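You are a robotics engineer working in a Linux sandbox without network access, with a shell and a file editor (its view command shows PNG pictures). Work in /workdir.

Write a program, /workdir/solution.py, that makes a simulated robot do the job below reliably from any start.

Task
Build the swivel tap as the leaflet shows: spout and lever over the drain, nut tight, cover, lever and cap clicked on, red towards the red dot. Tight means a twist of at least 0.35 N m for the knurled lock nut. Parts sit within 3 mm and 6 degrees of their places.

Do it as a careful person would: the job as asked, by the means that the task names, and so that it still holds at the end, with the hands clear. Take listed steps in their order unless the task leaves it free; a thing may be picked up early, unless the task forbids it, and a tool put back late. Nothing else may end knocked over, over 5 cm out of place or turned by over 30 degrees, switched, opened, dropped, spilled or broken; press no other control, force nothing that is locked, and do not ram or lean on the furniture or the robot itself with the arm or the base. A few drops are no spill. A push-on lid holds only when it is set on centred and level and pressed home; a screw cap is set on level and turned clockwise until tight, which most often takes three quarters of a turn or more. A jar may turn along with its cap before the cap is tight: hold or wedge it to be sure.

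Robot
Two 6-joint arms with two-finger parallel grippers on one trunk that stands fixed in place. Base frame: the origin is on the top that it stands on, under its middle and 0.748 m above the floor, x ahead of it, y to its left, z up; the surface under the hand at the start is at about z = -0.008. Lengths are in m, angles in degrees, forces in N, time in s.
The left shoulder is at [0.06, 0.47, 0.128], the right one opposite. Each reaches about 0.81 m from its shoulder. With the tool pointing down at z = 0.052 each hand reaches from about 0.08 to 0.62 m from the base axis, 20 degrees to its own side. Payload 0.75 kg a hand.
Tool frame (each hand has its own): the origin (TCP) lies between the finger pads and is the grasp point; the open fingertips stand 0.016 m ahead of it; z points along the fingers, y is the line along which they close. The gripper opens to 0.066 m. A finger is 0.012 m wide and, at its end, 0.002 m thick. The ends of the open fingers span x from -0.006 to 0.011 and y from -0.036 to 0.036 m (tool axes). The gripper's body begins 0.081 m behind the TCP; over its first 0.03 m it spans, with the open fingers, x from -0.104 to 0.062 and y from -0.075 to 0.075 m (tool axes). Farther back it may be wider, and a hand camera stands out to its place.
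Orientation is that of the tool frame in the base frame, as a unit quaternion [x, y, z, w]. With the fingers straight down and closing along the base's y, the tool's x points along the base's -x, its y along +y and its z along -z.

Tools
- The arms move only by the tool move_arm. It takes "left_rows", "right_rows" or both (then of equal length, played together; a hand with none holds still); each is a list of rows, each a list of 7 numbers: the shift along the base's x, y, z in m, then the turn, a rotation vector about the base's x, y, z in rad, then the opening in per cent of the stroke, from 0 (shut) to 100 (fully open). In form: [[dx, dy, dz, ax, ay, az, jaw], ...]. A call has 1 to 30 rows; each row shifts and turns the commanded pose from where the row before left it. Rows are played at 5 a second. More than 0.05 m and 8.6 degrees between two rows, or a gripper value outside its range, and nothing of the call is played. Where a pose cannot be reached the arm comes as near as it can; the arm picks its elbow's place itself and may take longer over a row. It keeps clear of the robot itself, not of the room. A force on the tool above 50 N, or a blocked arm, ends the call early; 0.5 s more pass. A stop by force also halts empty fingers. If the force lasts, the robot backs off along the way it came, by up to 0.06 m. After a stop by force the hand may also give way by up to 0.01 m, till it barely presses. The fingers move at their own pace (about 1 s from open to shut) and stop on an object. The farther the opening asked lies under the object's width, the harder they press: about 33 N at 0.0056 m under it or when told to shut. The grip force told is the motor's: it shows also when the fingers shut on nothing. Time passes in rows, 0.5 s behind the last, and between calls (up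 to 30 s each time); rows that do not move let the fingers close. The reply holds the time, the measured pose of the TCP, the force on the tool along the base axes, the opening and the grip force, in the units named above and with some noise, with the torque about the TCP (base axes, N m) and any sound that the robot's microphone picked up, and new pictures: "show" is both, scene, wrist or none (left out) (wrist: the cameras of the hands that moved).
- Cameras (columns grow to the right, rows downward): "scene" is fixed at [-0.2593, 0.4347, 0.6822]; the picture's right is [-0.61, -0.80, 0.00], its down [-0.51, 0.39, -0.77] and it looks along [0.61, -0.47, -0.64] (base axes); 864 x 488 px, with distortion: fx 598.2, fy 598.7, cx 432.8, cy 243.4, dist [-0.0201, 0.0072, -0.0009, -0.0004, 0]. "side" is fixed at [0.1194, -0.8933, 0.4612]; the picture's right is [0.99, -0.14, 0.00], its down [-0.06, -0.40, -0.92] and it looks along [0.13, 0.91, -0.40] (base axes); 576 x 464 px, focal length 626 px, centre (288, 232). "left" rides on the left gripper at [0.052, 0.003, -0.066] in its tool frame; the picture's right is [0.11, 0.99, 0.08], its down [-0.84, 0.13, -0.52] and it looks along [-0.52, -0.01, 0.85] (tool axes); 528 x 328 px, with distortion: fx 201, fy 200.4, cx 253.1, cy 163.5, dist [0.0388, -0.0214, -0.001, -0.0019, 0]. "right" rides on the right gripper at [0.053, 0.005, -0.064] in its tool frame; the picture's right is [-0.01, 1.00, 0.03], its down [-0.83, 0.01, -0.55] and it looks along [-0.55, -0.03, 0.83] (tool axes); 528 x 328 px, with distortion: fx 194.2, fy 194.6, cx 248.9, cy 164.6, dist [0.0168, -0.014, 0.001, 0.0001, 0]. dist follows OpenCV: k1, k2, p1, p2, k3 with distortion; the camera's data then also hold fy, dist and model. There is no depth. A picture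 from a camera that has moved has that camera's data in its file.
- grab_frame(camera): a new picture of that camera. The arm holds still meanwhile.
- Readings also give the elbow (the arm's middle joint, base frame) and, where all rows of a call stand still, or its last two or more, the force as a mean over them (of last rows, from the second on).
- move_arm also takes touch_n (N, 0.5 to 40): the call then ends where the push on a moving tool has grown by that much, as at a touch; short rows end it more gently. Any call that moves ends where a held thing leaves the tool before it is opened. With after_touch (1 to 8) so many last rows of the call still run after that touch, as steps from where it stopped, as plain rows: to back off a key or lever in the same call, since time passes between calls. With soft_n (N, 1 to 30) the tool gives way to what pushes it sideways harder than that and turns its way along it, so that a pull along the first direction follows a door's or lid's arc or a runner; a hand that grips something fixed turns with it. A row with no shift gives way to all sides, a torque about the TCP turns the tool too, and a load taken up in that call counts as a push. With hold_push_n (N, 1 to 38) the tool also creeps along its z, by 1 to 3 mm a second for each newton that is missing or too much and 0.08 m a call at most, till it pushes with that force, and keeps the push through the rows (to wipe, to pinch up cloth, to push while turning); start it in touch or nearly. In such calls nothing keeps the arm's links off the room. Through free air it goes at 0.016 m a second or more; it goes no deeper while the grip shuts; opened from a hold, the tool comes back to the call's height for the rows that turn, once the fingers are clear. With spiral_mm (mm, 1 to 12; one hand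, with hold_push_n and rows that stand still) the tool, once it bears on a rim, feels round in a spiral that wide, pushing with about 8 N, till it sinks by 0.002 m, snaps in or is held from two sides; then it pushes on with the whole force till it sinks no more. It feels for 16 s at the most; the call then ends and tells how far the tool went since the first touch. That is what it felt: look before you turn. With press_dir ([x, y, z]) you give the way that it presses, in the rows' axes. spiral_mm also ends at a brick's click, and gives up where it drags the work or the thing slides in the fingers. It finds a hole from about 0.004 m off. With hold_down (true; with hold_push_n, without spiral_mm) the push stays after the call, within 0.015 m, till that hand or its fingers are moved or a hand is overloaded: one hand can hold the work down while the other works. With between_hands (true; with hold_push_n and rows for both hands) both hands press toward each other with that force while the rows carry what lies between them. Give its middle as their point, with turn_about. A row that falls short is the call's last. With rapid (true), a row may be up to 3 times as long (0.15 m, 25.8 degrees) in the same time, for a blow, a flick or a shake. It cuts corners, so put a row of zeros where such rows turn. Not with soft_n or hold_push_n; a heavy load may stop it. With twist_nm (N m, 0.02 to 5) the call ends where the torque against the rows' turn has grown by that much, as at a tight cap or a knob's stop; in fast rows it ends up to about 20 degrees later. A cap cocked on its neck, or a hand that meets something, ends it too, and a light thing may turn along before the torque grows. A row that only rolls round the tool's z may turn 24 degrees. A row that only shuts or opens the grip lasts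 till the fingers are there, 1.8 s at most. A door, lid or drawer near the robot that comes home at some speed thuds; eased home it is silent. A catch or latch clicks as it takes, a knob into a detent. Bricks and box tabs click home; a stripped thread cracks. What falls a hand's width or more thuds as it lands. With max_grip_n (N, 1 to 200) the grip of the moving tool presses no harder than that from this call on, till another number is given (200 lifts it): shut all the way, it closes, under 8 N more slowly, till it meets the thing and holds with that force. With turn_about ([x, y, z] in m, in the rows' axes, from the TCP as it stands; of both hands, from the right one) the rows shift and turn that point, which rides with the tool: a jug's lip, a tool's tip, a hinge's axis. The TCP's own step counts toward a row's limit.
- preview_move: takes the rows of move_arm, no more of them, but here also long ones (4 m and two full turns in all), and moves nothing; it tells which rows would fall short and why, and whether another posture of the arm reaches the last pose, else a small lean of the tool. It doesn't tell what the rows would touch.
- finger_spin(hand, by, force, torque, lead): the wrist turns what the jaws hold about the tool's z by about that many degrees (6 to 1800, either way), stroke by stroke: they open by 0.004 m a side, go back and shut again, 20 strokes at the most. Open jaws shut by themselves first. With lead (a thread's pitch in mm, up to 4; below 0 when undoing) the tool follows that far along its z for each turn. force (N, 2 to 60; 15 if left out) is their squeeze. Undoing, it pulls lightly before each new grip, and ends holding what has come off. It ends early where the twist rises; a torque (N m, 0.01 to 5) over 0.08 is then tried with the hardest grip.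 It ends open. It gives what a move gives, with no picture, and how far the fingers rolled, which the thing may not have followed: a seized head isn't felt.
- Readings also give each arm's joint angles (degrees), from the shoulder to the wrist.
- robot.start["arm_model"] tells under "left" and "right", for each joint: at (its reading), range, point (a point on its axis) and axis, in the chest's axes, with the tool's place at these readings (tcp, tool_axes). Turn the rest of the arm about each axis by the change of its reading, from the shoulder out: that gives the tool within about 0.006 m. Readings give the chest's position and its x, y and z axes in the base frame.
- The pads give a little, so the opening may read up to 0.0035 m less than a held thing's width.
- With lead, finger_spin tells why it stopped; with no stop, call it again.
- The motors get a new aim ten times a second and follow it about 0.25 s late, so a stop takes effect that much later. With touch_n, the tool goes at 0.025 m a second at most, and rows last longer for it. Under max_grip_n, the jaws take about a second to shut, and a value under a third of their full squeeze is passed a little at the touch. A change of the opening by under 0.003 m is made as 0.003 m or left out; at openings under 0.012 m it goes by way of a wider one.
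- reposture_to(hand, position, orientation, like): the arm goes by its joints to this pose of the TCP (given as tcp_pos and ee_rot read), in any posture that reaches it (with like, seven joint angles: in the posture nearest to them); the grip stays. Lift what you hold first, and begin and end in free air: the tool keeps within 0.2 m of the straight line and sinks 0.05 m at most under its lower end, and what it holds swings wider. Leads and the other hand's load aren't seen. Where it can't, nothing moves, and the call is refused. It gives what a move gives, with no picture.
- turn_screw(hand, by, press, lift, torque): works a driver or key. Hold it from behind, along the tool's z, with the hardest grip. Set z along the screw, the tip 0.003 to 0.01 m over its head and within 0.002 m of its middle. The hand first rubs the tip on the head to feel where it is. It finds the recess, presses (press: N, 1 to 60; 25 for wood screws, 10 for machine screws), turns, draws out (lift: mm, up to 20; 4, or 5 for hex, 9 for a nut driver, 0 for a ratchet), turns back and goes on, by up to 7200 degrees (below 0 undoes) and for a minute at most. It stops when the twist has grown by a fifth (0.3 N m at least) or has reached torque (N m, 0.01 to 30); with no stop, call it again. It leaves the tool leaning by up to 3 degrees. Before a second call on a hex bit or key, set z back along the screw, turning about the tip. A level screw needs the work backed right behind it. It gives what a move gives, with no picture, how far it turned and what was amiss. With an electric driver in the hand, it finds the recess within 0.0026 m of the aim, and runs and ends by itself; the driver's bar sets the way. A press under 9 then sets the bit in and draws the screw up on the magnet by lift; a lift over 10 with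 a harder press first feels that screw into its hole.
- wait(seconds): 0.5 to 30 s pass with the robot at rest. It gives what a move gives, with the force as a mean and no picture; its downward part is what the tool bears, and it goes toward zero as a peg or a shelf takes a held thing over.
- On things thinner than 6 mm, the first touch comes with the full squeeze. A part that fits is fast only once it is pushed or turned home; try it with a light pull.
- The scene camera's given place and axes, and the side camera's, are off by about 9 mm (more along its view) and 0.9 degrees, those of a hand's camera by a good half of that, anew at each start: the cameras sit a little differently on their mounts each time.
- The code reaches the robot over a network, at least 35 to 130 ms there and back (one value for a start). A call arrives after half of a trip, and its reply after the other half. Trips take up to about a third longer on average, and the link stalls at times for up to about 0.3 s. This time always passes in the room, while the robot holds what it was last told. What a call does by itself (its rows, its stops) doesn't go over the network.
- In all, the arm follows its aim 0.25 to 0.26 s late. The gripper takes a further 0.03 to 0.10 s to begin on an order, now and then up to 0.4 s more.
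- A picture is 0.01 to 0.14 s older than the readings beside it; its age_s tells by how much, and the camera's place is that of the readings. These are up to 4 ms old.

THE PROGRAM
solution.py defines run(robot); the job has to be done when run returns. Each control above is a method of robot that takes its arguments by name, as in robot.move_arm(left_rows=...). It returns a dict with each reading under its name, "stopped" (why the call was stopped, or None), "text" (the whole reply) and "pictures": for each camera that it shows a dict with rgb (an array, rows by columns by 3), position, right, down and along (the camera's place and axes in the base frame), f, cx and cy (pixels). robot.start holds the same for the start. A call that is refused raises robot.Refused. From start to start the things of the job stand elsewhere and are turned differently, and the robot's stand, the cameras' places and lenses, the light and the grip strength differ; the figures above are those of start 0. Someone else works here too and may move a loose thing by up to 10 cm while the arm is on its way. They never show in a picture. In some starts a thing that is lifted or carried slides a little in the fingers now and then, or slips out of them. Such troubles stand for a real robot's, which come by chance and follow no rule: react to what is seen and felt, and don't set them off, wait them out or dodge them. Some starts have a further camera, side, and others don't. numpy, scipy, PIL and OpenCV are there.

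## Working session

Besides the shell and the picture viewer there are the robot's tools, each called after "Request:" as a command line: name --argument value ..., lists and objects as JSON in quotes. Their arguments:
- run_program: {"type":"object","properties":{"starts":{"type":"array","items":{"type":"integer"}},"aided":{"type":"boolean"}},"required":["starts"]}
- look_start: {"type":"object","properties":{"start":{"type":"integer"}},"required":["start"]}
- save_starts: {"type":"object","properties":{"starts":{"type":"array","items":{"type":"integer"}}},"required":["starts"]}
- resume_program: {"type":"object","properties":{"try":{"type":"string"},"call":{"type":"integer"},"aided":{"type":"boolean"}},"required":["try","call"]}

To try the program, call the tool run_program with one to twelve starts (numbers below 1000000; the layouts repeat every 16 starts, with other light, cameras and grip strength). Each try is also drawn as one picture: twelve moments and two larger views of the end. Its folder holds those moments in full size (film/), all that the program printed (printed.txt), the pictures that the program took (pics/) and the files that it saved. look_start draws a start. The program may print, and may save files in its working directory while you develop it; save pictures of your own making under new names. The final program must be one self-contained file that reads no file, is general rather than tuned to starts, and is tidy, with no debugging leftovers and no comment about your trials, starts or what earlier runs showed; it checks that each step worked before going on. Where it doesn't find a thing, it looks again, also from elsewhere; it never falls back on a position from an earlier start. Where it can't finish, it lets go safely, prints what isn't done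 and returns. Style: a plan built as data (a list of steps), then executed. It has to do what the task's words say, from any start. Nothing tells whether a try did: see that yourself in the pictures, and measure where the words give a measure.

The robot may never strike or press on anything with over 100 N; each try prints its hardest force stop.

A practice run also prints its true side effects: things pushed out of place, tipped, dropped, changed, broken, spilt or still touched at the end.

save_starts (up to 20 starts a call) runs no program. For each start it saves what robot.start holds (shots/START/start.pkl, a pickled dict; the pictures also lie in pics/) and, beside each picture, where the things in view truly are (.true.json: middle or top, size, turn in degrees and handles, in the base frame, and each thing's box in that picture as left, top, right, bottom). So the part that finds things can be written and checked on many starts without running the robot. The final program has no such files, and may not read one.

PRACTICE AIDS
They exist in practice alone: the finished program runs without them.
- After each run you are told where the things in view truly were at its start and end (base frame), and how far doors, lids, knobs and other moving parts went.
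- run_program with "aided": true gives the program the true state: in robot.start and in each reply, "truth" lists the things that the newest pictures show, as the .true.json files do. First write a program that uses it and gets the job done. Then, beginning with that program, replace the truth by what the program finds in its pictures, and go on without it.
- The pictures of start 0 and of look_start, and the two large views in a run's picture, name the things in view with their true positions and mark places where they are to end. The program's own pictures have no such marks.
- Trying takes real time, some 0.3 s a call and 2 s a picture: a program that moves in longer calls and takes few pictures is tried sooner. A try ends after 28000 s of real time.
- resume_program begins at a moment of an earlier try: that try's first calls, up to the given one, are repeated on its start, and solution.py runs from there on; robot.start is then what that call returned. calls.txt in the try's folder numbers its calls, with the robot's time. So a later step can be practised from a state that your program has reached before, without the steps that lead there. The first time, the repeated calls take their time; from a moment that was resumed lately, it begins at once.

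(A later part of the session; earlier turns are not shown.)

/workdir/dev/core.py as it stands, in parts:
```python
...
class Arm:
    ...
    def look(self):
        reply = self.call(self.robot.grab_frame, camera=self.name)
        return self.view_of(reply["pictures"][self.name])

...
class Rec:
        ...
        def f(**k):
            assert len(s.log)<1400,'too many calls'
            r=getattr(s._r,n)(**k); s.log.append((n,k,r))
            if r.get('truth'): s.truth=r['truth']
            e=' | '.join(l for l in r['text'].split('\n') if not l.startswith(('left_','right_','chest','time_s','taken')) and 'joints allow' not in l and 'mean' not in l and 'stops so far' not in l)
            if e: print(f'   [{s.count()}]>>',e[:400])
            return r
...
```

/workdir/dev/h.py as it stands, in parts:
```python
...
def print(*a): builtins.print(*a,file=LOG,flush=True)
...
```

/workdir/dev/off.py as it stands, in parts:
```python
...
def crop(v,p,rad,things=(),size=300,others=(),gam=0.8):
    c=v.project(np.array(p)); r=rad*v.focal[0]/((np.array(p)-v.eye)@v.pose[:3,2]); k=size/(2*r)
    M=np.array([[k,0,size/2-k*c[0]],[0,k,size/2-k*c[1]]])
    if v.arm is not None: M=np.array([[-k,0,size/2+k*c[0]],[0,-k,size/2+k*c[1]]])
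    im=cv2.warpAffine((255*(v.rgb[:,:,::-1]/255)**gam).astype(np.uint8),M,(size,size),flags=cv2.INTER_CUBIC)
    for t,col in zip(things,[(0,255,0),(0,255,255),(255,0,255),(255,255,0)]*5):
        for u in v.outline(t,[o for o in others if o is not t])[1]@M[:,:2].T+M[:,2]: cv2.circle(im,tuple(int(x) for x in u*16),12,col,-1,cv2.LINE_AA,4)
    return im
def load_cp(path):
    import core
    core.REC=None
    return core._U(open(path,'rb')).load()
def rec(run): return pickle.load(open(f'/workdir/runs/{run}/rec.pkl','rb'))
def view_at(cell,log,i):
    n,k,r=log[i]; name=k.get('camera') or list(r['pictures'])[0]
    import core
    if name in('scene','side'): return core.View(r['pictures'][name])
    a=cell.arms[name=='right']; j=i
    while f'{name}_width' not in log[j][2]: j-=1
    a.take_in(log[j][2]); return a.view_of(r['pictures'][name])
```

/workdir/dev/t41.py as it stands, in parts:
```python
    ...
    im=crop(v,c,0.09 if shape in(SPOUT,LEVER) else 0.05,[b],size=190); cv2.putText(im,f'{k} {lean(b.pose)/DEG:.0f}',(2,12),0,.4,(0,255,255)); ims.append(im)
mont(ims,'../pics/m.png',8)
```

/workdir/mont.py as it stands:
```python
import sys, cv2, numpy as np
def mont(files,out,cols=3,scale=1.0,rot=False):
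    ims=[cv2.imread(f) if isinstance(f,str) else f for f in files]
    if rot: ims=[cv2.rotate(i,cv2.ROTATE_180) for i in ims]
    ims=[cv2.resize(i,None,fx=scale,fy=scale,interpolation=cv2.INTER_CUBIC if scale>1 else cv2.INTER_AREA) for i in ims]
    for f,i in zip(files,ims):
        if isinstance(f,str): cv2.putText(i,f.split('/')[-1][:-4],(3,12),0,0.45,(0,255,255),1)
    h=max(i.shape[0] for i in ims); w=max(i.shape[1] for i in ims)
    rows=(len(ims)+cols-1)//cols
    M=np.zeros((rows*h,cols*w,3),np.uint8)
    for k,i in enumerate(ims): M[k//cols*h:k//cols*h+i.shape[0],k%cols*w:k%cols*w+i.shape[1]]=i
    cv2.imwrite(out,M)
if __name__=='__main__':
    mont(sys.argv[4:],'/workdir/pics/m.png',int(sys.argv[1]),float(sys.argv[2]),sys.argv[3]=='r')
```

```bash
cd /workdir; for s in 2 5 9 12; do echo == $s; grep -E "close|RIGHT|guess|upright\?|^(cap|lever|cover|lock|cart|spout|slide)" runs/043_start$s/log.txt | grep -v closed | cut -c1-150 | head -60; done; ls runs/043_start2
```

```text
== 2
[86] upright? 0.665 [ 0.4422 -0.3598 -0.0109]
[93] close 0.665 [ 0.4426 -0.3609 -0.0087] 6.76 true-est [-4.  3. -0.] yaw -0 tilt 0 0.617
cap flip 93:0/0
[117] upright? 0.199 [ 0.5278 -0.017  -0.0109]
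[117] guess 0.306 [ 0.5297 -0.0394 -0.0076] 165
[121] close 0.25 [ 0.5334 -0.0045  0.0165] 101 true-est [-294. -215.  -39.] yaw 33 tilt 90 0.193
[121] guess 0.304 [ 0.5114 -0.0644  0.0063] 174
[147] upright? 0.357 [ 0.4358  0.263  -0.0109]
[154] close 0.267 [0.4181 0.3226 0.0213] 91.9 true-est [-179. -542.  -44.] yaw 25 tilt 90 0.109
[154] guess 0.449 [0.4407 0.3059 0.0034] 27.8
[154] guess 0.436 [ 0.4382  0.3031 -0.0083] 153
[154] guess 0.378 [0.4347 0.3046 0.0089] 21.5
[154] guess 0.37 [ 0.4327  0.3038 -0.0013] 161
[154] guess 0.361 [0.4387 0.2786 0.0009] 168
[154] guess 0.349 [ 0.4701 -0.5227  0.0243] 168
[162] close 0.24 [ 0.4955 -0.5086  0.0107] 89.4 true-est [-256.  289.  -34.] yaw -52 tilt 90 0.209
[162] guess 0.34 [ 0.5443 -0.2684  0.015 ] 102
[170] close 0.246 [ 0.502  -0.2474  0.0288] 102 true-est [-263.   28.  -52.] yaw -142 tilt 90 0.144
[170] guess 0.333 [ 0.589  -0.2627  0.0274] 81.5
[176] close 0.212 [ 0.4953 -0.2553  0.0149] 175 true-est [-256.   36.  -38.] yaw -57 tilt 90 0.0511
[176] guess 0.318 [ 0.5844 -0.2715  0.0098] 102
[176] guess 0.304 [ 0.5277 -0.0025  0.001 ] 174
[176] guess 0.303 [ 0.5659 -0.268   0.0231] 91.4
[176] guess 0.3 [ 0.5239 -0.0416 -0.0009] 172
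[201] upright? 0.299 [ 0.0103  0.6151 -0.0109]
[201] guess 0.371 [ 0.5155 -0.0013  0.0074] 112
[205] close 0.312 [0.5385 0.0675 0.0085] 101 true-est [-299. -287.  -31.] yaw 29 tilt 90 0.209
[205] guess 0.365 [0.4297 0.3051 0.0041] 164
[205] guess 0.358 [ 0.4364  0.3112 -0.0056] 159
[205] guess 0.357 [ 0.4371  0.2818 -0.0001] 11.2
[205] guess 0.352 [ 0.5115 -0.0199  0.0117] 112
[205] guess 0.339 [ 0.5139 -0.0233  0.006 ] 112
[205] guess 0.333 [ 0.5118 -0.0455  0.0054] 113
[205] guess 0.324 [0.4303 0.3152 0.0124] 19.2
[205] guess 0.32 [ 0.5081 -0.0734  0.0073] 113
[209] close 0.242 [ 0.5291 -0.0216  0.0166] 174 true-est [-290. -198.  -40.] yaw 39 tilt 90 0.197
[209] guess 0.317 [ 0.5258 -0.0031 -0.0001] 173
[209] guess 0.317 [ 0.5096 -0.0556  0.006 ] 113
[209] guess 0.313 [0.4299 0.2872 0.0134] 15.4
[209] guess 0.304 [ 0.4757 -0.5341  0.0025] 164
[209] guess 0.301 [0.4236 0.304  0.0181] 25.8
[209] guess 0.3 [0.1379 0.3717 0.0036] 16.5
[216] close 0.176 [0.1658 0.3874 0.0124] 173 true-est [  73. -607.  -35.] yaw -155 tilt 90 0.179
lever side the lever is not to be seen on the table
[246] upright? 0.215 [ 0.4685 -0.3465 -0.0109]
[246] guess 0.608 [ 0.4647 -0.3349 -0.0012] 176
[252] close 0.511 [ 0.4645 -0.3342  0.0139] 179 true-est [-28.  59.  16.] yaw 0 tilt 72 0.177
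[252] RIGHT cover right 22.1 179 40.3 52 88
[285] upright? 0.118 [ 0.3171 -0.2013 -0.0109]
[285] guess 0.586 [ 0.3281 -0.2005  0.0148] 89.5
[291] close 0.527 [ 0.3154 -0.193   0.0168] 90.8 true-est [  8.  -5. -31.] yaw 0 tilt 90 0.177
[291] RIGHT cover right 3.3 90.8 30.8 40 20
[321] upright? 0.555 [ 0.3824 -0.2682 -0.0109]
[328] close 0.587 [ 0.3827 -0.2682 -0.0102] 0.49 true-est [-4.  1.  1.] yaw -0 tilt 0 0.576
cover side 252:179/None 291:91/90 328:0/0
[349] upright? 0.194 [ 0.2444 -0.2004 -0.0109]
[349] guess 0.512 [ 0.245  -0.201  -0.0109] 13.9
[355] close 0.474 [ 0.2445 -0.2004  0.0077] 179 true-est [-26.  16.  35.] yaw -0 tilt 85 0.293
[355] RIGHT lock nut right 22.1 179 39.5 52 88
[386] upright? 0.199 [ 0.3185 -0.1753 -0.0109]
== 5
[90] upright? 0 None
[90] guess 0.351 [ 0.4764 -0.2395 -0.0087] 177
[96] close 0.336 [ 0.4766 -0.2395 -0.0021] 177 true-est [ 14. -51.  62.] yaw -26 tilt 96 None
[96] guess 0.342 [ 0.4765 -0.2395 -0.0089] 177
[96] guess 0.321 [ 0.3825 -0.0939 -0.0001] 15
[103] close 0.329 [ 0.3471 -0.0215 -0.0075] 37.4 true-est [ 144. -268.   68.] yaw -69 tilt 96 None
[103] guess 0.31 [ 0.3881 -0.1001  0.0052] 41.4
[129] upright? 0 None
[129] guess 0.356 [ 0.4776 -0.2393 -0.0037] 1.36
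[129] guess 0.337 [ 0.3461  0.0674 -0.0074] 157
[136] close 0.285 [ 0.3471  0.0657 -0.0071] 3.13 true-est [ 144. -356.   67.] yaw -126 tilt 96 None
[136] guess 0.32 [0.3468 0.064  0.0002] 12.6
[136] guess 0.312 [ 0.351  -0.0249 -0.0003] 8.92
[146] close 0.306 [ 0.3488 -0.0187 -0.0097] 38 true-est [ 142. -271.   70.] yaw -34 tilt 96 None
[146] guess 0.311 [0.3472 0.0639 0.    ] 11.4
[146] guess 0.31 [ 0.3518 -0.0248 -0.    ] 2.6
[146] guess 0.306 [ 0.3495 -0.0229 -0.0071] 156
[171] upright? 0 None
[171] guess 0.414 [ 0.3477  0.0679 -0.008 ] 150
[171] guess 0.337 [0.3489 0.0676 0.    ] 52.9
[171] guess 0.335 [0.3464 0.0652 0.0009] 15.9
[171] guess 0.327 [0.3463 0.0656 0.0019] 6.47
cap side the cap is not to be seen on the table
[197] upright? 0.258 [ 0.388  -0.2847 -0.0098]
[197] guess 0.623 [ 0.3985 -0.3011 -0.0037] 173
[203] close 0.553 [ 0.3889 -0.2861  0.0147] 174 true-est [-68. 117. -23.] yaw 45 tilt 0 0.379
[203] RIGHT lever right 15.9 174 39.6 71 64
[234] upright? 0.597 [ 0.317  -0.1903 -0.0098]
[240] close 0.62 [ 0.317  -0.1895 -0.0078] 2.13 true-est [ 4. 20. -0.] yaw 25 tilt 0 0.605
lever flip 203:174/None 240:0/None
[263] upright? 0.208 [ 0.3301  0.2949 -0.0098]
[263] guess 0.496 [0.3293 0.2954 0.0023] 178
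[269] close 0.54 [0.3298 0.2966 0.0183] 177 true-est [-105. -424.  -26.] yaw -0 tilt 0 0.24
[269] RIGHT cover left 21.4 177 37.1 52 88
[298] upright? 0.574 [ 0.3264  0.2541 -0.0098]
[304] close 0.639 [ 0.3278  0.2544 -0.0079] 2.01 true-est [-103. -381.   -0.] yaw 0 tilt 0 0.656
cover flip 269:177/None 304:0/None
[324] upright? 0.535 [ 0.4476 -0.366  -0.0098]
[330] close 0.867 [ 0.4488 -0.3656 -0.0077] 5.51 true-est [-188.    5.   -0.] yaw -0 tilt 0 0.865
lock nut flip 330:0/None
[362] upright? 0.171 [ 0.3554  0.092  -0.0098]
[362] guess 0.641 [0.4007 0.347  0.0054] 89.5
[368] close 0.533 [0.3801 0.3434 0.0052] 89.5 true-est [  -2. -434.  -13.] yaw 22 tilt 0 0.173
[368] RIGHT cartridge left 6.74 89.5 7.2 49 36
[397] upright? 0.179 [ 0.2675  0.405  -0.0098]
[397] guess 0.621 [0.1943 0.1827 0.0056] 89.9
[403] close 0.47 [0.1736 0.1738 0.0085] 90.8 true-est [ 204. -264.  -17.] yaw 4 tilt 0 0.221
[403] RIGHT cartridge left -0.0618 90.8 31.1 56 4
[435] upright? 0.608 [ 0.2062  0.2092 -0.0098]
[441] close 0.5 [ 0.207   0.211  -0.0071] 0.961 true-est [ 171. -302.   -1.] yaw -20 tilt 0 0.505
cartridge flip 368:90/None 403:91/None 441:0/None
[462] upright? 0.179 [ 0.5075  0.3177 -0.0098]
[462] guess 0.556 [0.4373 0.3238 0.0122] 86.2
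[468] close 0.571 [0.4991 0.2972 0.0202] 90.1 true-est [-209.  134.  -28.] yaw 63 tilt 0 0.166
[468] RIGHT spout left 24.3 90.1 25 66 24
[499] upright? 0.183 [ 0.1715  0.3768 -0.0098]
[499] guess 0.522 [0.3181 0.3653 0.012 ] 89.8
[505] close 0.313 [ 0.2596  0.339  -0.005 ] 6.29 true-est [31. 92. -3.] yaw -146 tilt 0 0.272
[505] guess 0.413 [0.325  0.3665 0.0127] 84.5
[505] guess 0.381 [0.3185 0.3676 0.0098] 11.3
== 9
[83] upright? 0 None
[109] upright? 0 None
[109] guess 0.471 [ 0.3394  0.0963 -0.0062] 166
[117] close 0.248 [ 0.3396  0.0975 -0.002 ] 47.3 true-est [  40. -431.   -7.] yaw 62 tilt 90 None
[117] guess 0.435 [0.3373 0.1009 0.0009] 48.6
[117] guess 0.426 [ 0.3392  0.0958 -0.0061] 160
[117] guess 0.422 [ 0.336   0.0994 -0.0002] 47.6
[117] guess 0.33 [ 0.3396  0.0971 -0.0071] 162
[117] guess 0.33 [0.3139 0.0085 0.0011] 48.1
[125] close 0.309 [ 0.3403  0.0966 -0.0073] 21.7 true-est [  40. -431.   -2.] yaw 74 tilt 90 None
[125] guess 0.31 [0.3405 0.0935 0.004 ] 17.9
[149] upright? 0.166 [ 0.3765 -0.3293 -0.0085]
[149] guess 0.456 [ 0.3383  0.0974 -0.0064] 163
[149] guess 0.389 [ 0.338   0.0967 -0.0061] 164
[149] guess 0.38 [0.3385 0.1017 0.0013] 51.4
[149] guess 0.36 [0.3405 0.101  0.0007] 50.2
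[149] guess 0.348 [0.3355 0.1008 0.0009] 46.4
[149] guess 0.347 [ 0.3386  0.0971 -0.0056] 163
[149] guess 0.338 [ 0.3338  0.0962 -0.    ] 43.2
[149] guess 0.327 [ 0.3379  0.0977 -0.0051] 161
[149] guess 0.313 [0.3327 0.0977 0.0004] 22.4
[149] guess 0.306 [0.3386 0.1026 0.0003] 30.3
cap flip the cap is not to be seen on the table
[180] upright? 0.184 [ 0.529  -0.4455 -0.0085]
[180] guess 0.33 [ 0.3201 -0.3541  0.0121] 92.6
[186] close 0.337 [ 0.3356 -0.3318  0.0195] 92.6 true-est [-38.   9. -39.] yaw 89 tilt 90 0.147
[212] upright? 0.221 [ 0.5633 -0.5616 -0.0085]
[212] guess 0.458 [ 0.3151 -0.3582  0.0102] 82.3
[212] guess 0.406 [0.4524 0.2253 0.0161] 115
[219] close 0.416 [0.479  0.2269 0.0194] 100 true-est [-182. -550.  -39.] yaw 64 tilt 90 0.216
[219] RIGHT lever left 16.8 100 39.7 50 20
lever side 219:100/90 the fingers have missed the lever
[256] upright? 0.417 [ 0.0308  0.1023 -0.0085]
[262] close 0.596 [ 0.0316  0.1017 -0.0096] 1.56 true-est [3. 1. 5.] yaw 0 tilt 0 0.57
cover edge the cover is not where it was seen 262:0/0
lock nut flip the left arm would meet the robot itself 269:0/0
cartridge flip the left arm would meet the robot itself 276:0/0
spout edge the left arm would meet the robot itself 283:0/0
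slide ring tap 299:0/None
== 12
[92] upright? 0 None
[92] guess 0.33 [ 0.3008 -0.0704 -0.0073] 165
[98] close 0.328 [ 0.3009 -0.0705 -0.0019] 162 true-est [ -37. -147.   -9.] yaw -130 tilt 90 None
[98] guess 0.302 [ 0.303  -0.071  -0.0041] 40.7
[124] upright? 0 None
[124] guess 0.377 [ 0.3257  0.0156 -0.0009] 7.48
[131] close 0.325 [ 0.323   0.0127 -0.0075] 37.2 true-est [ -59. -230.   -3.] yaw -77 tilt 90 None
[131] guess 0.36 [ 0.302  -0.0717 -0.0081] 162
[131] guess 0.357 [ 0.3254  0.0154 -0.0012] 10.7
[131] guess 0.339 [ 0.3001 -0.0749 -0.0007] 51.9
[131] guess 0.31 [ 0.2698 -0.222  -0.0049] 17.1
[140] close 0.323 [ 0.1918 -0.3001 -0.0024] 12.9 true-est [72. 83. -9.] yaw -133 tilt 90 None
[140] guess 0.3 [ 0.3016 -0.0715 -0.0065] 169
[140] guess 0.3 [ 0.3013 -0.071  -0.0074] 164
[165] upright? 0 None
[165] guess 0.338 [ 0.3245  0.0173 -0.0078] 163
[165] guess 0.33 [ 0.3239  0.016  -0.0063] 157
cap flip the cap is not to be seen on the table
[194] upright? 0.188 [ 0.4656  0.3787 -0.0098]
[194] guess 0.492 [ 0.478   0.3934 -0.0022] 177
[200] close 0.408 [0.4655 0.3772 0.0159] 170 true-est [ 33.  50. -29.] yaw 180 tilt 176 0.29
[200] RIGHT lever left 14.2 170 40.6 74 56
lever side 200:170/176 stopped in row 5 (left hand): the held thing left the tool; 
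[240] upright? 0.213 [ 0.3483 -0.2397 -0.0098]
[240] guess 0.512 [ 0.332  -0.241   0.0021] 178
[246] close 0.436 [ 0.3317 -0.2411  0.014 ] 179 true-est [ -3.   4. -22.] yaw -0 tilt 180 0.231
[246] RIGHT cover right 22 179 40.1 52 88
[275] upright? 0.199 [ 0.3518 -0.1158 -0.0098]
[275] guess 0.461 [ 0.406  -0.2011  0.026 ] 58.6
[281] close 0.361 [ 0.3563 -0.1822  0.0254] 93.7 true-est [  -5. -130.  -42.] yaw -0 tilt 90 0.24
[281] guess 0.396 [ 0.404  -0.2032  0.0116] 105
[281] guess 0.349 [ 0.3481 -0.3194  0.0279] 51
[288] close 0.31 [ 0.3601 -0.3223 -0.0116] 11.5 true-est [-9. 10. -5.] yaw -0 tilt 90 0.253
[288] guess 0.339 [ 0.3541 -0.3196  0.0056] 12.3
[288] guess 0.325 [ 0.4861 -0.1701  0.0368] 106
[295] close 0.481 [ 0.5318 -0.2385  0.0143] 96.5 true-est [-181.  -73.  -31.] yaw 0 tilt 90 0.19
[295] RIGHT cover right 13.5 96.5 41.5 43 12
cover flip 246:179/180 295:97/90 the fingers have missed the cover
[343] upright? 0.431 [ 0.2238 -0.1469 -0.0098]
[349] close 0.735 [ 0.2223 -0.1466 -0.0088] 5.04 true-est [-1.  3.  1.] yaw 0 tilt 0 0.755
lock nut edge 349:0/0
[369] upright? 0.154 [ 0.3968 -0.2015 -0.0098]
[369] guess 0.648 [ 0.258  -0.1732  0.0055] 85.1
[375] close 0.588 [ 0.2665 -0.1936  0.0032] 82.7 true-est [-16.  29. -13.] yaw -89 tilt 85 0.234
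[375] RIGHT cartridge right -0.147 82.7 28.5 55 0
cartridge flip 375:83/85 the fingers do not get down beside the cartridge
[410] upright? 0.233 [ 0.308   0.0952 -0.0098]
[410] guess 0.599 [0.2485 0.0603 0.023 ] 4.87
[418] close 0.489 [0.3045 0.0901 0.0457] 177 true-est [ -3.   4. -45.] yaw -0 tilt 3 0.195
[418] RIGHT spout left 48.2 177 2.83 68 112
[445] upright? 0.17 [ 0.0499  0.0463 -0.0098]
[445] guess 0.504 [0.182  0.2026 0.0123] 90.5
[451] close 0.443 [0.1602 0.266  0.0159] 90.6 true-est [-35. -49. -35.] yaw 90 tilt 90 0.118
[451] RIGHT spout left 16.7 90.6 0.689 62 28
[478] upright? 0.14 [ 0.0331  0.0551 -0.0098]
[478] guess 0.623 [0.1458 0.2119 0.0111] 90.2
[484] close 0.447 [0.1355 0.2779 0.0151] 88.7 true-est [-43. -44. -34.] yaw 89 tilt 90 0.171
[484] RIGHT spout left 16.9 88.7 5.68 62 28
[509] upright? 0.173 [ 0.1477  0.2818 -0.0098]
[509] guess 0.584 [0.1569 0.2171 0.0118] 90.2
calls.txt
cp_109.pkl
cp_238.pkl
cp_252.pkl
cp_291.pkl
cp_341.pkl
cp_355.pkl
cp_392.pkl
cp_432.pkl
cp_483.pkl
cp_497.pkl
cp_527.pkl
cp_557.pkl
cp_66.pkl
cp_78.pkl
drop_121.pkl
drop_154.pkl
drop_162.pkl
drop_170.pkl
drop_176.pkl
drop_205.pkl
drop_209.pkl
drop_216.pkl
drop_252.pkl
drop_291.pkl
drop_328.pkl
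drop_355.pkl
drop_392.pkl
drop_432.pkl
drop_469.pkl
drop_497.pkl
drop_542.pkl
drop_93.pkl
film
film.png
log.txt
pics
printed.txt
rec.pkl
solution.py
```

```bash
cd /workdir/dev; cat dbg.py | head -80; cat > t43.py <<'E'
from off import *
from core import *
ims=[]
for s,cp,name,a,b,P in [(2,109,'lever',110,117,(.211,-.284,.01)),(5,None,'cap',84,96,(.4766,-.2395,0)),(12,None,'cap',84,92,(.27,-.22,0)),(9,None,'lever',174,186,(.32,-.354,.01)),(12,None,'cover',268,288,(.351,-.312,.015)),(5,None,'spout',492,505,(.318,.365,.012)),(12,None,'spout',404,418,(.25,.06,.02))]:
    log=rec(f'043_start{s}'); cps=sorted(glob.glob(f'../runs/043_start{s}/cp_*.pkl'),key=lambda f:int(f.split('_')[-1][:-4])); cell=load_cp(cps[0])[0]
    row=[]
    for i in range(a,b+1):
        if log[i][0]=='grab_frame':
            v=view_at(cell,log,i); im=crop(v,P,{'cap':.03,'spout':.1}.get(name,.07),size=220); cv2.putText(im,f'{s} {i}',(2,12),0,.4,(0,255,255)); row.append(im)
    ims+=(row+[row[0]*0]*7)[:7]; del log
mont(ims,'../pics/m.png',7)
E
python3 t43.py
```

```text
import pickle, time, os
np.set_printoptions(precision=4,suppress=True,linewidth=200)
REC=None
class Rec:
    """records every call"""
    def __init__(s,robot):
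        global REC; REC=s
        s._r=robot; s.start=robot.start; s.Refused=robot.Refused; s.log=[('start',{},robot.start)]; s.truth=robot.start.get('truth') or []; s.n0=0
    def __getattr__(s,n):
        def f(**k):
            assert len(s.log)<1400,'too many calls'
            r=getattr(s._r,n)(**k); s.log.append((n,k,r))
            if r.get('truth'): s.truth=r['truth']
            e=' | '.join(l for l in r['text'].split('\n') if not l.startswith(('left_','right_','chest','time_s','taken')) and 'joints allow' not in l and 'mean' not in l and 'stops so far' not in l)
            if e: print(f'   [{s.count()}]>>',e[:400])
            return r
        return f
    def count(s): return s.n0+len(s.log)-1
    def save(s): pickle.dump(s.log,open('rec.pkl','wb'))
OFFS={'chrome spout':54.2,'tap lever':31.6,'tap cartridge':1.8}
def true_pose(t,unit):
    R=about_z((t['yaw']+90)*DEG); p=np.array(t['centre'])+R[:,0]*OFFS.get(t['name'],0)*unit; p[2]=t['foot_top_z'][0]
    return frame(p,R)
SHAPES={'slide ring':RING,'chrome spout':SPOUT,'tap cartridge':CARTRIDGE,'knurled lock nut':NUT,'dome cover':COVER,'tap lever':LEVER,'index cap':CAP}
def true_things(truth,unit): return [Thing(SHAPES[t['name']],true_pose(t,unit),unit) for t in truth if t['name'] in SHAPES]
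def six(g): return '[%.1f %.1f %.1f | %.1f %.1f %.1f]'%tuple(g/spread(1,1))
def truth_of(thing):
    L=[t for t in (REC.truth if REC else []) if SHAPES.get(t['name']) is thing.shape]
    if not L: return ''
    t=min(L,key=lambda t:length(true_pose(t,thing.unit)[:3,3]-thing.position)); P=true_pose(t,thing.unit)
    return 'true-est %s yaw %.0f tilt %s'%(np.round((P[:3,3]-thing.position)/MM),wrap(heading(P)-heading(thing.pose))/DEG*thing.shape.keyed,t['tilt'])
def trace(*a):
    o=[]
    for i,x in enumerate(a):
        if isinstance(x,Fit): o.append(f'{six(gap(a[i-1].pose,x.thing.pose))} {x.share:.2f}/{x.shown} lean {lean(x.thing.pose)/DEG:.1f} {truth_of(x.thing)}')
        elif isinstance(x,Thing): o.append(x.shape.name)
        elif isinstance(x,Arm): o.append(f'{x.name[0]} w{x.width*1000:.1f} g{x.squeeze:.0f} F{np.round(x.force)}')
        elif isinstance(x,np.ndarray) and x.shape==(6,): o.append(six(x))
        elif isinstance(x,float): o.append('%.3g'%x)
        else: o.append(str(x))
    print(f'[{REC.count() if REC else 0}]',*o)
class _P(pickle.Pickler):
    def persistent_id(s,o):
        if isinstance(o,Rec): return 'REC'
        if isinstance(o,(Shape,type)):
            for k,v in globals().items():
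                if v is o and (isinstance(o,Shape) or o.__module__==Shape.__module__): return k
class _U(pickle.Unpickler):
    def persistent_load(s,k): return globals()[k]
def checkpoint(cell,*more,quiet=False):
    _P(open(f'cp_{REC.count()}.pkl','wb')).dump((cell,more,REC.count(),list(REC.start['pictures'])))
    print('checkpoint',REC.count(),more[0])
def restore():
    import base64,io,zlib
    cell,more,REC.n0,names=_U(io.BytesIO(zlib.decompress(base64.b64decode(STATE)))).load(); REC.start=dict(REC.start,pictures=dict.fromkeys(names)); return cell,more
STATE=None
```

View /workdir/pics/m.png

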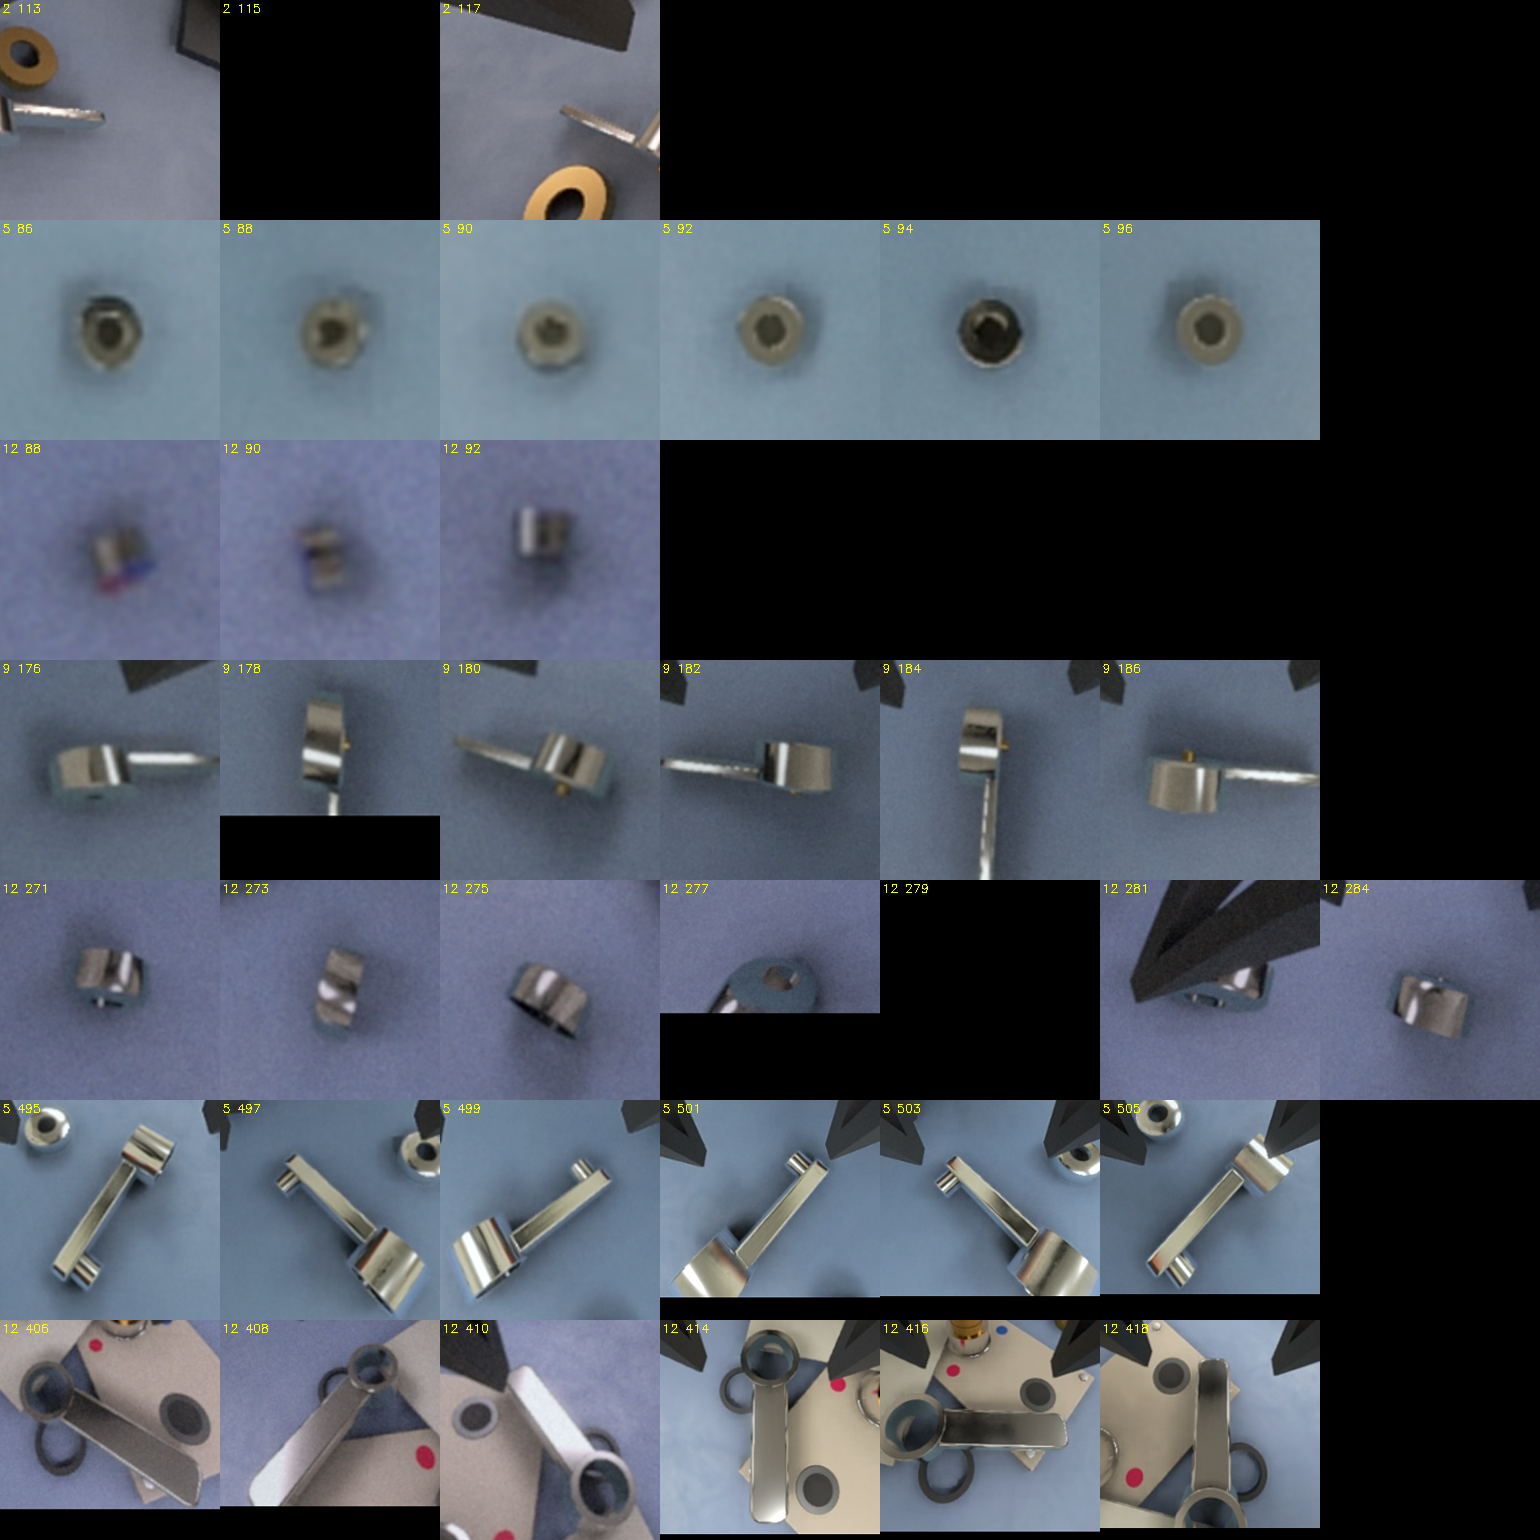

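```bash
cd /workdir; L(){ echo "== $1"; python3 - $1 $2 $3 <<'E'
import re,sys
s,a,b=sys.argv[1:]
for l in open(f'runs/043_start{s}/log.txt'):
    m=re.match(r'\s*\[(\d+)\]',l)
    if m and int(a)<=int(m.group(1))<=int(b) and 'guess' not in l and 'upright?' not in l: print(l.rstrip()[:190])
E
}; L 12 451 484; L 5 468 494; L 12 200 226; L 12 375 392; L 2 497 512; L 2 355 465; L 9 262 283
```

```text
== 12
[451] close 0.443 [0.1602 0.266  0.0159] 90.6 true-est [-35. -49. -35.] yaw 90 tilt 90 0.118
[451] RIGHT spout left 16.7 90.6 0.689 62 28
[453] measure spout [-0.0 -0.9 0.4 | -0.4 1.5 0.3] 0.84/137 lean 92.1 true-est [-35. -48. -35.] yaw 90 tilt 90
[455] measure spout [0.4 0.8 0.5 | 1.0 -1.6 -0.3] 0.85/124 lean 90.5 true-est [-35. -49. -36.] yaw 91 tilt 90
[461] closed [-0.3 -0.7 0.2 | -0.2 -0.0 -0.1] l w15.4 g33 F[ 1. -2.  2.]
[484] close 0.447 [0.1355 0.2779 0.0151] 88.7 true-est [-43. -44. -34.] yaw 89 tilt 90 0.171
[484] RIGHT spout left 16.9 88.7 5.68 62 28
== 5
[468] close 0.571 [0.4991 0.2972 0.0202] 90.1 true-est [-209.  134.  -28.] yaw 63 tilt 0 0.166
[468] RIGHT spout left 24.3 90.1 25 66 24
[470] measure spout [1.0 0.6 -1.2 | 0.4 -1.3 0.4] 0.84/124 lean 89.5 true-est [-210.  134.  -27.] yaw 62 tilt 0
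[472] measure spout [-0.9 0.2 -0.7 | -0.6 -1.8 -0.6] 0.80/122 lean 89.8 true-est [-209.  133.  -26.] yaw 63 tilt 0
[481] closed [-0.4 0.1 -0.2 | -0.1 0.0 0.1] l w15.4 g33 F[-2.  0.  0.]
== 12
[200] close 0.408 [0.4655 0.3772 0.0159] 170 true-est [ 33.  50. -29.] yaw 180 tilt 176 0.29
[200] RIGHT lever left 14.2 170 40.6 74 56
[202] measure lever [0.6 0.9 0.2 | 0.9 -2.3 1.3] 0.71/126 lean 171.6 true-est [ 32.  49. -29.] yaw 179 tilt 176
[204] measure lever [-1.1 -0.2 2.2 | 1.7 0.4 -0.1] 0.75/122 lean 173.3 true-est [ 33.  49. -31.] yaw 178 tilt 176
[209] closed [0.4 -0.3 0.1 | 0.1 0.0 0.1] l w46.6 g33 F[ 2. -2. -1.]
   [211]>> stopped in row 5 (left hand): the held thing left the tool; the commanded pose is now the measured one
[222] measure cover [-0.8 -0.4 1.2 | -0.0 0.0 -0.0] 0.85/150 lean 0.0 true-est [-2.  5.  1.] yaw -0 tilt 0
[224] measure cover [1.2 -1.0 0.8 | -0.0 -0.0 -0.0] 0.86/149 lean 0.0 true-est [-2.  5.  1.] yaw -0 tilt 0
== 12
[375] close 0.588 [ 0.2665 -0.1936  0.0032] 82.7 true-est [-16.  29. -13.] yaw -89 tilt 85 0.234
[375] RIGHT cartridge right -0.147 82.7 28.5 55 0
[378] measure cartridge [-0.1 0.3 0.5 | 1.3 -1.4 -0.9] 0.63/177 lean 82.3 true-est [-16.  29. -14.] yaw -89 tilt 85
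[380] measure cartridge [-0.0 -0.7 0.4 | -0.6 -2.5 -0.0] 0.65/171 lean 84.0 true-est [-16.  29. -14.] yaw -88 tilt 85
[392] measure spout [-3.3 0.7 -0.3 | 0.0 0.0 -0.3] 0.79/160 lean 0.0 true-est [-3.  3.  2.] yaw -0 tilt 0
== 2
[497] close 0.762 [ 0.3196 -0.2044  0.0039] 89.4 true-est [-12. -24. -21.] yaw 89 tilt 90 0.147
[497] RIGHT cartridge right -0.11 89.4 34.6 55 0
[499] measure cartridge [0.1 0.5 0.5 | -0.3 -1.0 0.1] 0.86/155 lean 89.5 true-est [-12. -24. -21.] yaw 89 tilt 90
[501] measure cartridge [0.5 0.2 0.5 | -0.4 -2.5 0.1] 0.78/150 lean 90.1 true-est [-13. -25. -22.] yaw 90 tilt 90
== 2
[355] close 0.474 [ 0.2445 -0.2004  0.0077] 179 true-est [-26.  16.  35.] yaw -0 tilt 85 0.293
[355] RIGHT lock nut right 22.1 179 39.5 52 88
[358] measure lock nut [-0.0 0.4 -0.4 | -1.6 -1.3 0.0] 0.79/146 lean 178.5 true-est [-25.  16.  36.] yaw -0 tilt 85
[360] measure lock nut [-0.3 0.1 -0.5 | -1.0 -0.2 -0.0] 0.71/146 lean 177.6 true-est [-25.  16.  36.] yaw -0 tilt 85
[365] closed [0.3 0.2 -0.0 | 0.2 0.1 0.0] r w43.6 g30 F[ 0. -2. -1.]
[369]   own lock nut [0.5 -0.4 0.4 | -0.0 -0.1 0.0] 0.52/130 lean 88.6 true-est [  4.  -3. -27.] yaw -0 tilt 86
[369]   firm lock nut [0.6 -0.4 0.4 | -0.0 -0.1 0.0] 0.55/130 lean 88.6 true-est [  4.  -3. -27.] yaw -0 tilt 86
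[369] load lock nut [0.6 -0.4 0.4 | -0.0 -0.1 0.0] 0.55/130 lean 88.6 true-est [  4.  -3. -27.] yaw -0 tilt 86 r w43.6 g31 F[-0. -0. -1.]
[373] roll [-1.6 2.2 -1.5 | 0.5 0.3 0.5] r w44.0 g10 F[ 2. -1.  2.] true-est [ -3.   3. -27.] yaw -0 tilt 87
[374] roll [0.2 2.6 -1.1 | 0.1 0.2 0.6] r w44.0 g10 F[ 3. -1.  3.] true-est [ -7.   7. -27.] yaw -0 tilt 90
[375] roll [0.3 3.2 1.5 | 0.6 -0.3 0.7] r w44.0 g11 F[5. 4. 1.] true-est [-13.  11. -27.] yaw -0 tilt 90
[376] roll [4.3 0.9 4.8 | 0.3 -0.9 0.3] r w44.1 g10 F[4. 0. 7.] true-est [-13.  11. -27.] yaw -0 tilt 90
[377] roll [-0.8 4.0 2.7 | 0.9 -0.3 0.5] r w44.2 g11 F[2. 2. 5.] true-est [-21.  15. -27.] yaw -0 tilt 74
[392] close 0.458 [ 0.3184 -0.1761  0.0069] 176 true-est [ -2.   2. -16.] yaw 0 tilt 180 0.265
[392] RIGHT lock nut right 24 176 34.1 49 96
[395] measure lock nut [0.4 0.7 0.1 | -2.2 0.4 -0.0] 0.73/146 lean 178.4 true-est [ -3.   1. -16.] yaw 0 tilt 180
[397] measure lock nut [0.3 -0.1 -0.4 | -1.2 1.0 -0.0] 0.72/146 lean 179.7 true-est [ -3.   1. -16.] yaw 0 tilt 180
[405] closed [-0.1 -1.0 -1.1 | -0.2 -0.1 0.1] r w44.4 g31 F[2. 4. 0.]
[409]   own lock nut [0.3 -0.2 0.2 | -0.0 -0.0 -0.0] 0.33/129 lean 96.6 true-est [  4.  -3. -23.] yaw 0 tilt 96
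[409]   firm lock nut [0.3 -0.2 0.2 | -0.0 -0.0 -0.0] 0.33/129 lean 96.6 true-est [  4.  -3. -23.] yaw 0 tilt 96
[409] load lock nut [-3.1 1.7 -0.7 | -2.4 -4.2 -0.0] 0.57/126 lean 91.7 true-est [  8.  -5. -23.] yaw 0 tilt 96 r w44.4 g31 F[ 0.  1. -1.]
[413] roll [-3.8 3.4 -1.1 | 0.6 0.5 0.9] r w44.8 g11 F[1. 0. 0.] true-est [ -2.   3. -24.] yaw 0 tilt 90
[414] roll [-3.3 3.5 -1.1 | 0.4 0.3 0.5] r w44.5 g10 F[ 2. -1. -0.] true-est [ -8.   6. -25.] yaw 0 tilt 90
[415] roll [-1.1 2.6 1.2 | 0.4 -0.2 0.5] r w44.5 g10 F[3. 2. 2.] true-est [-12.   9. -25.] yaw 0 tilt 90
[416] roll [1.1 2.2 2.8 | 0.4 -0.5 0.4] r w44.1 g8 F[4. 3. 5.] true-est [-15.  11. -27.] yaw 0 tilt 89
[417] roll [-5.2 5.0 0.0 | 0.5 0.3 0.9] r w41.8 g8 F[ 0. -0.  3.] true-est [-25.  16. -26.] yaw 0 tilt 72
[432] close 0.493 [ 0.3236 -0.1813  0.0064] 179 true-est [-37.  21. -18.] yaw 0 tilt 72 0.433
[432] RIGHT lock nut right 23.6 179 34.8 49 96
[435] measure lock nut [0.6 0.1 0.9 | -1.0 -0.3 -0.0] 0.84/146 lean 179.2 true-est [-37.  21. -19.] yaw 0 tilt 72
[437] measure lock nut [-0.3 0.2 -0.7 | -0.4 -0.2 -0.0] 0.69/146 lean 179.0 true-est [-37.  21. -19.] yaw 0 tilt 72
[442] closed [0.4 0.7 0.4 | 0.2 -0.0 -0.1] r w43.8 g31 F[-1. -1.  1.]
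[446]   own lock nut [0.6 -0.4 0.2 | -0.0 -0.0 0.0] 0.36/132 lean 96.7 true-est [  4.  -3. -26.] yaw 0 tilt 95
[446]   firm lock nut [0.6 -0.4 0.2 | -0.0 -0.0 0.0] 0.36/132 lean 96.7 true-est [  4.  -3. -26.] yaw 0 tilt 95
[446] load lock nut [-2.9 1.5 -0.6 | -2.7 -4.5 -0.0] 0.61/127 lean 91.4 true-est [  8.  -5. -25.] yaw 0 tilt 95 r w43.8 g30 F[-1. -2. -0.]
[450] roll [-2.9 5.0 -1.7 | 0.8 0.1 0.9] r w44.0 g10 F[ 1.  1. -1.] true-est [ -1.   4. -27.] yaw 0 tilt 89
[451] roll [-2.5 4.0 -1.6 | 0.7 0.1 0.9] r w44.0 g10 F[ 1.  1. -0.] true-est [ -8.   7. -28.] yaw 0 tilt 90
[452] roll [-0.3 1.6 0.9 | 0.1 -0.3 0.8] r w44.0 g9 F[ 3. -1.  1.] true-est [-11.   8. -28.] yaw 0 tilt 90
[453] roll [3.4 -0.2 3.7 | -0.1 -0.9 0.4] r w44.1 g10 F[ 2. -2.  8.] true-est [-12.   9. -28.] yaw 0 tilt 88
[454] roll [-3.7 4.4 1.0 | 0.8 -0.2 0.8] r w44.0 g10 F[-0.  1.  6.] true-est [-25.  16. -27.] yaw 0 tilt 55
== 9
[262] close 0.596 [ 0.0316  0.1017 -0.0096] 1.56 true-est [3. 1. 5.] yaw 0 tilt 0 0.57
   [263]>> left hand out of reach, approached as far as the arm can: row 4 (row 4: the arm would meet the robot's body; short by 0.008 m and 1.0 degrees)
   [266]>> left hand out of reach, approached as far as the arm can: row 1 (row 1: the arm would meet the robot's body; short by 0.012 m and 1.0 degrees)
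   [270]>> left hand out of reach, approached as far as the arm can: row 1 (row 1: the arm would meet the robot's body; short by 0.027 m and 1.0 degrees)
   [273]>> left hand out of reach, approached as far as the arm can: row 1 (row 1: the arm would meet the robot's body; short by 0.011 m and 1.0 degrees)
   [277]>> left hand out of reach, approached as far as the arm can: row 1 (row 1: the arm would meet the robot's body; short by 0.025 m and 1.0 degrees)
   [280]>> left hand out of reach, approached as far as the arm can: row 1 (row 1: the arm would meet the robot's body; short by 0.014 m and 1.0 degrees)
```

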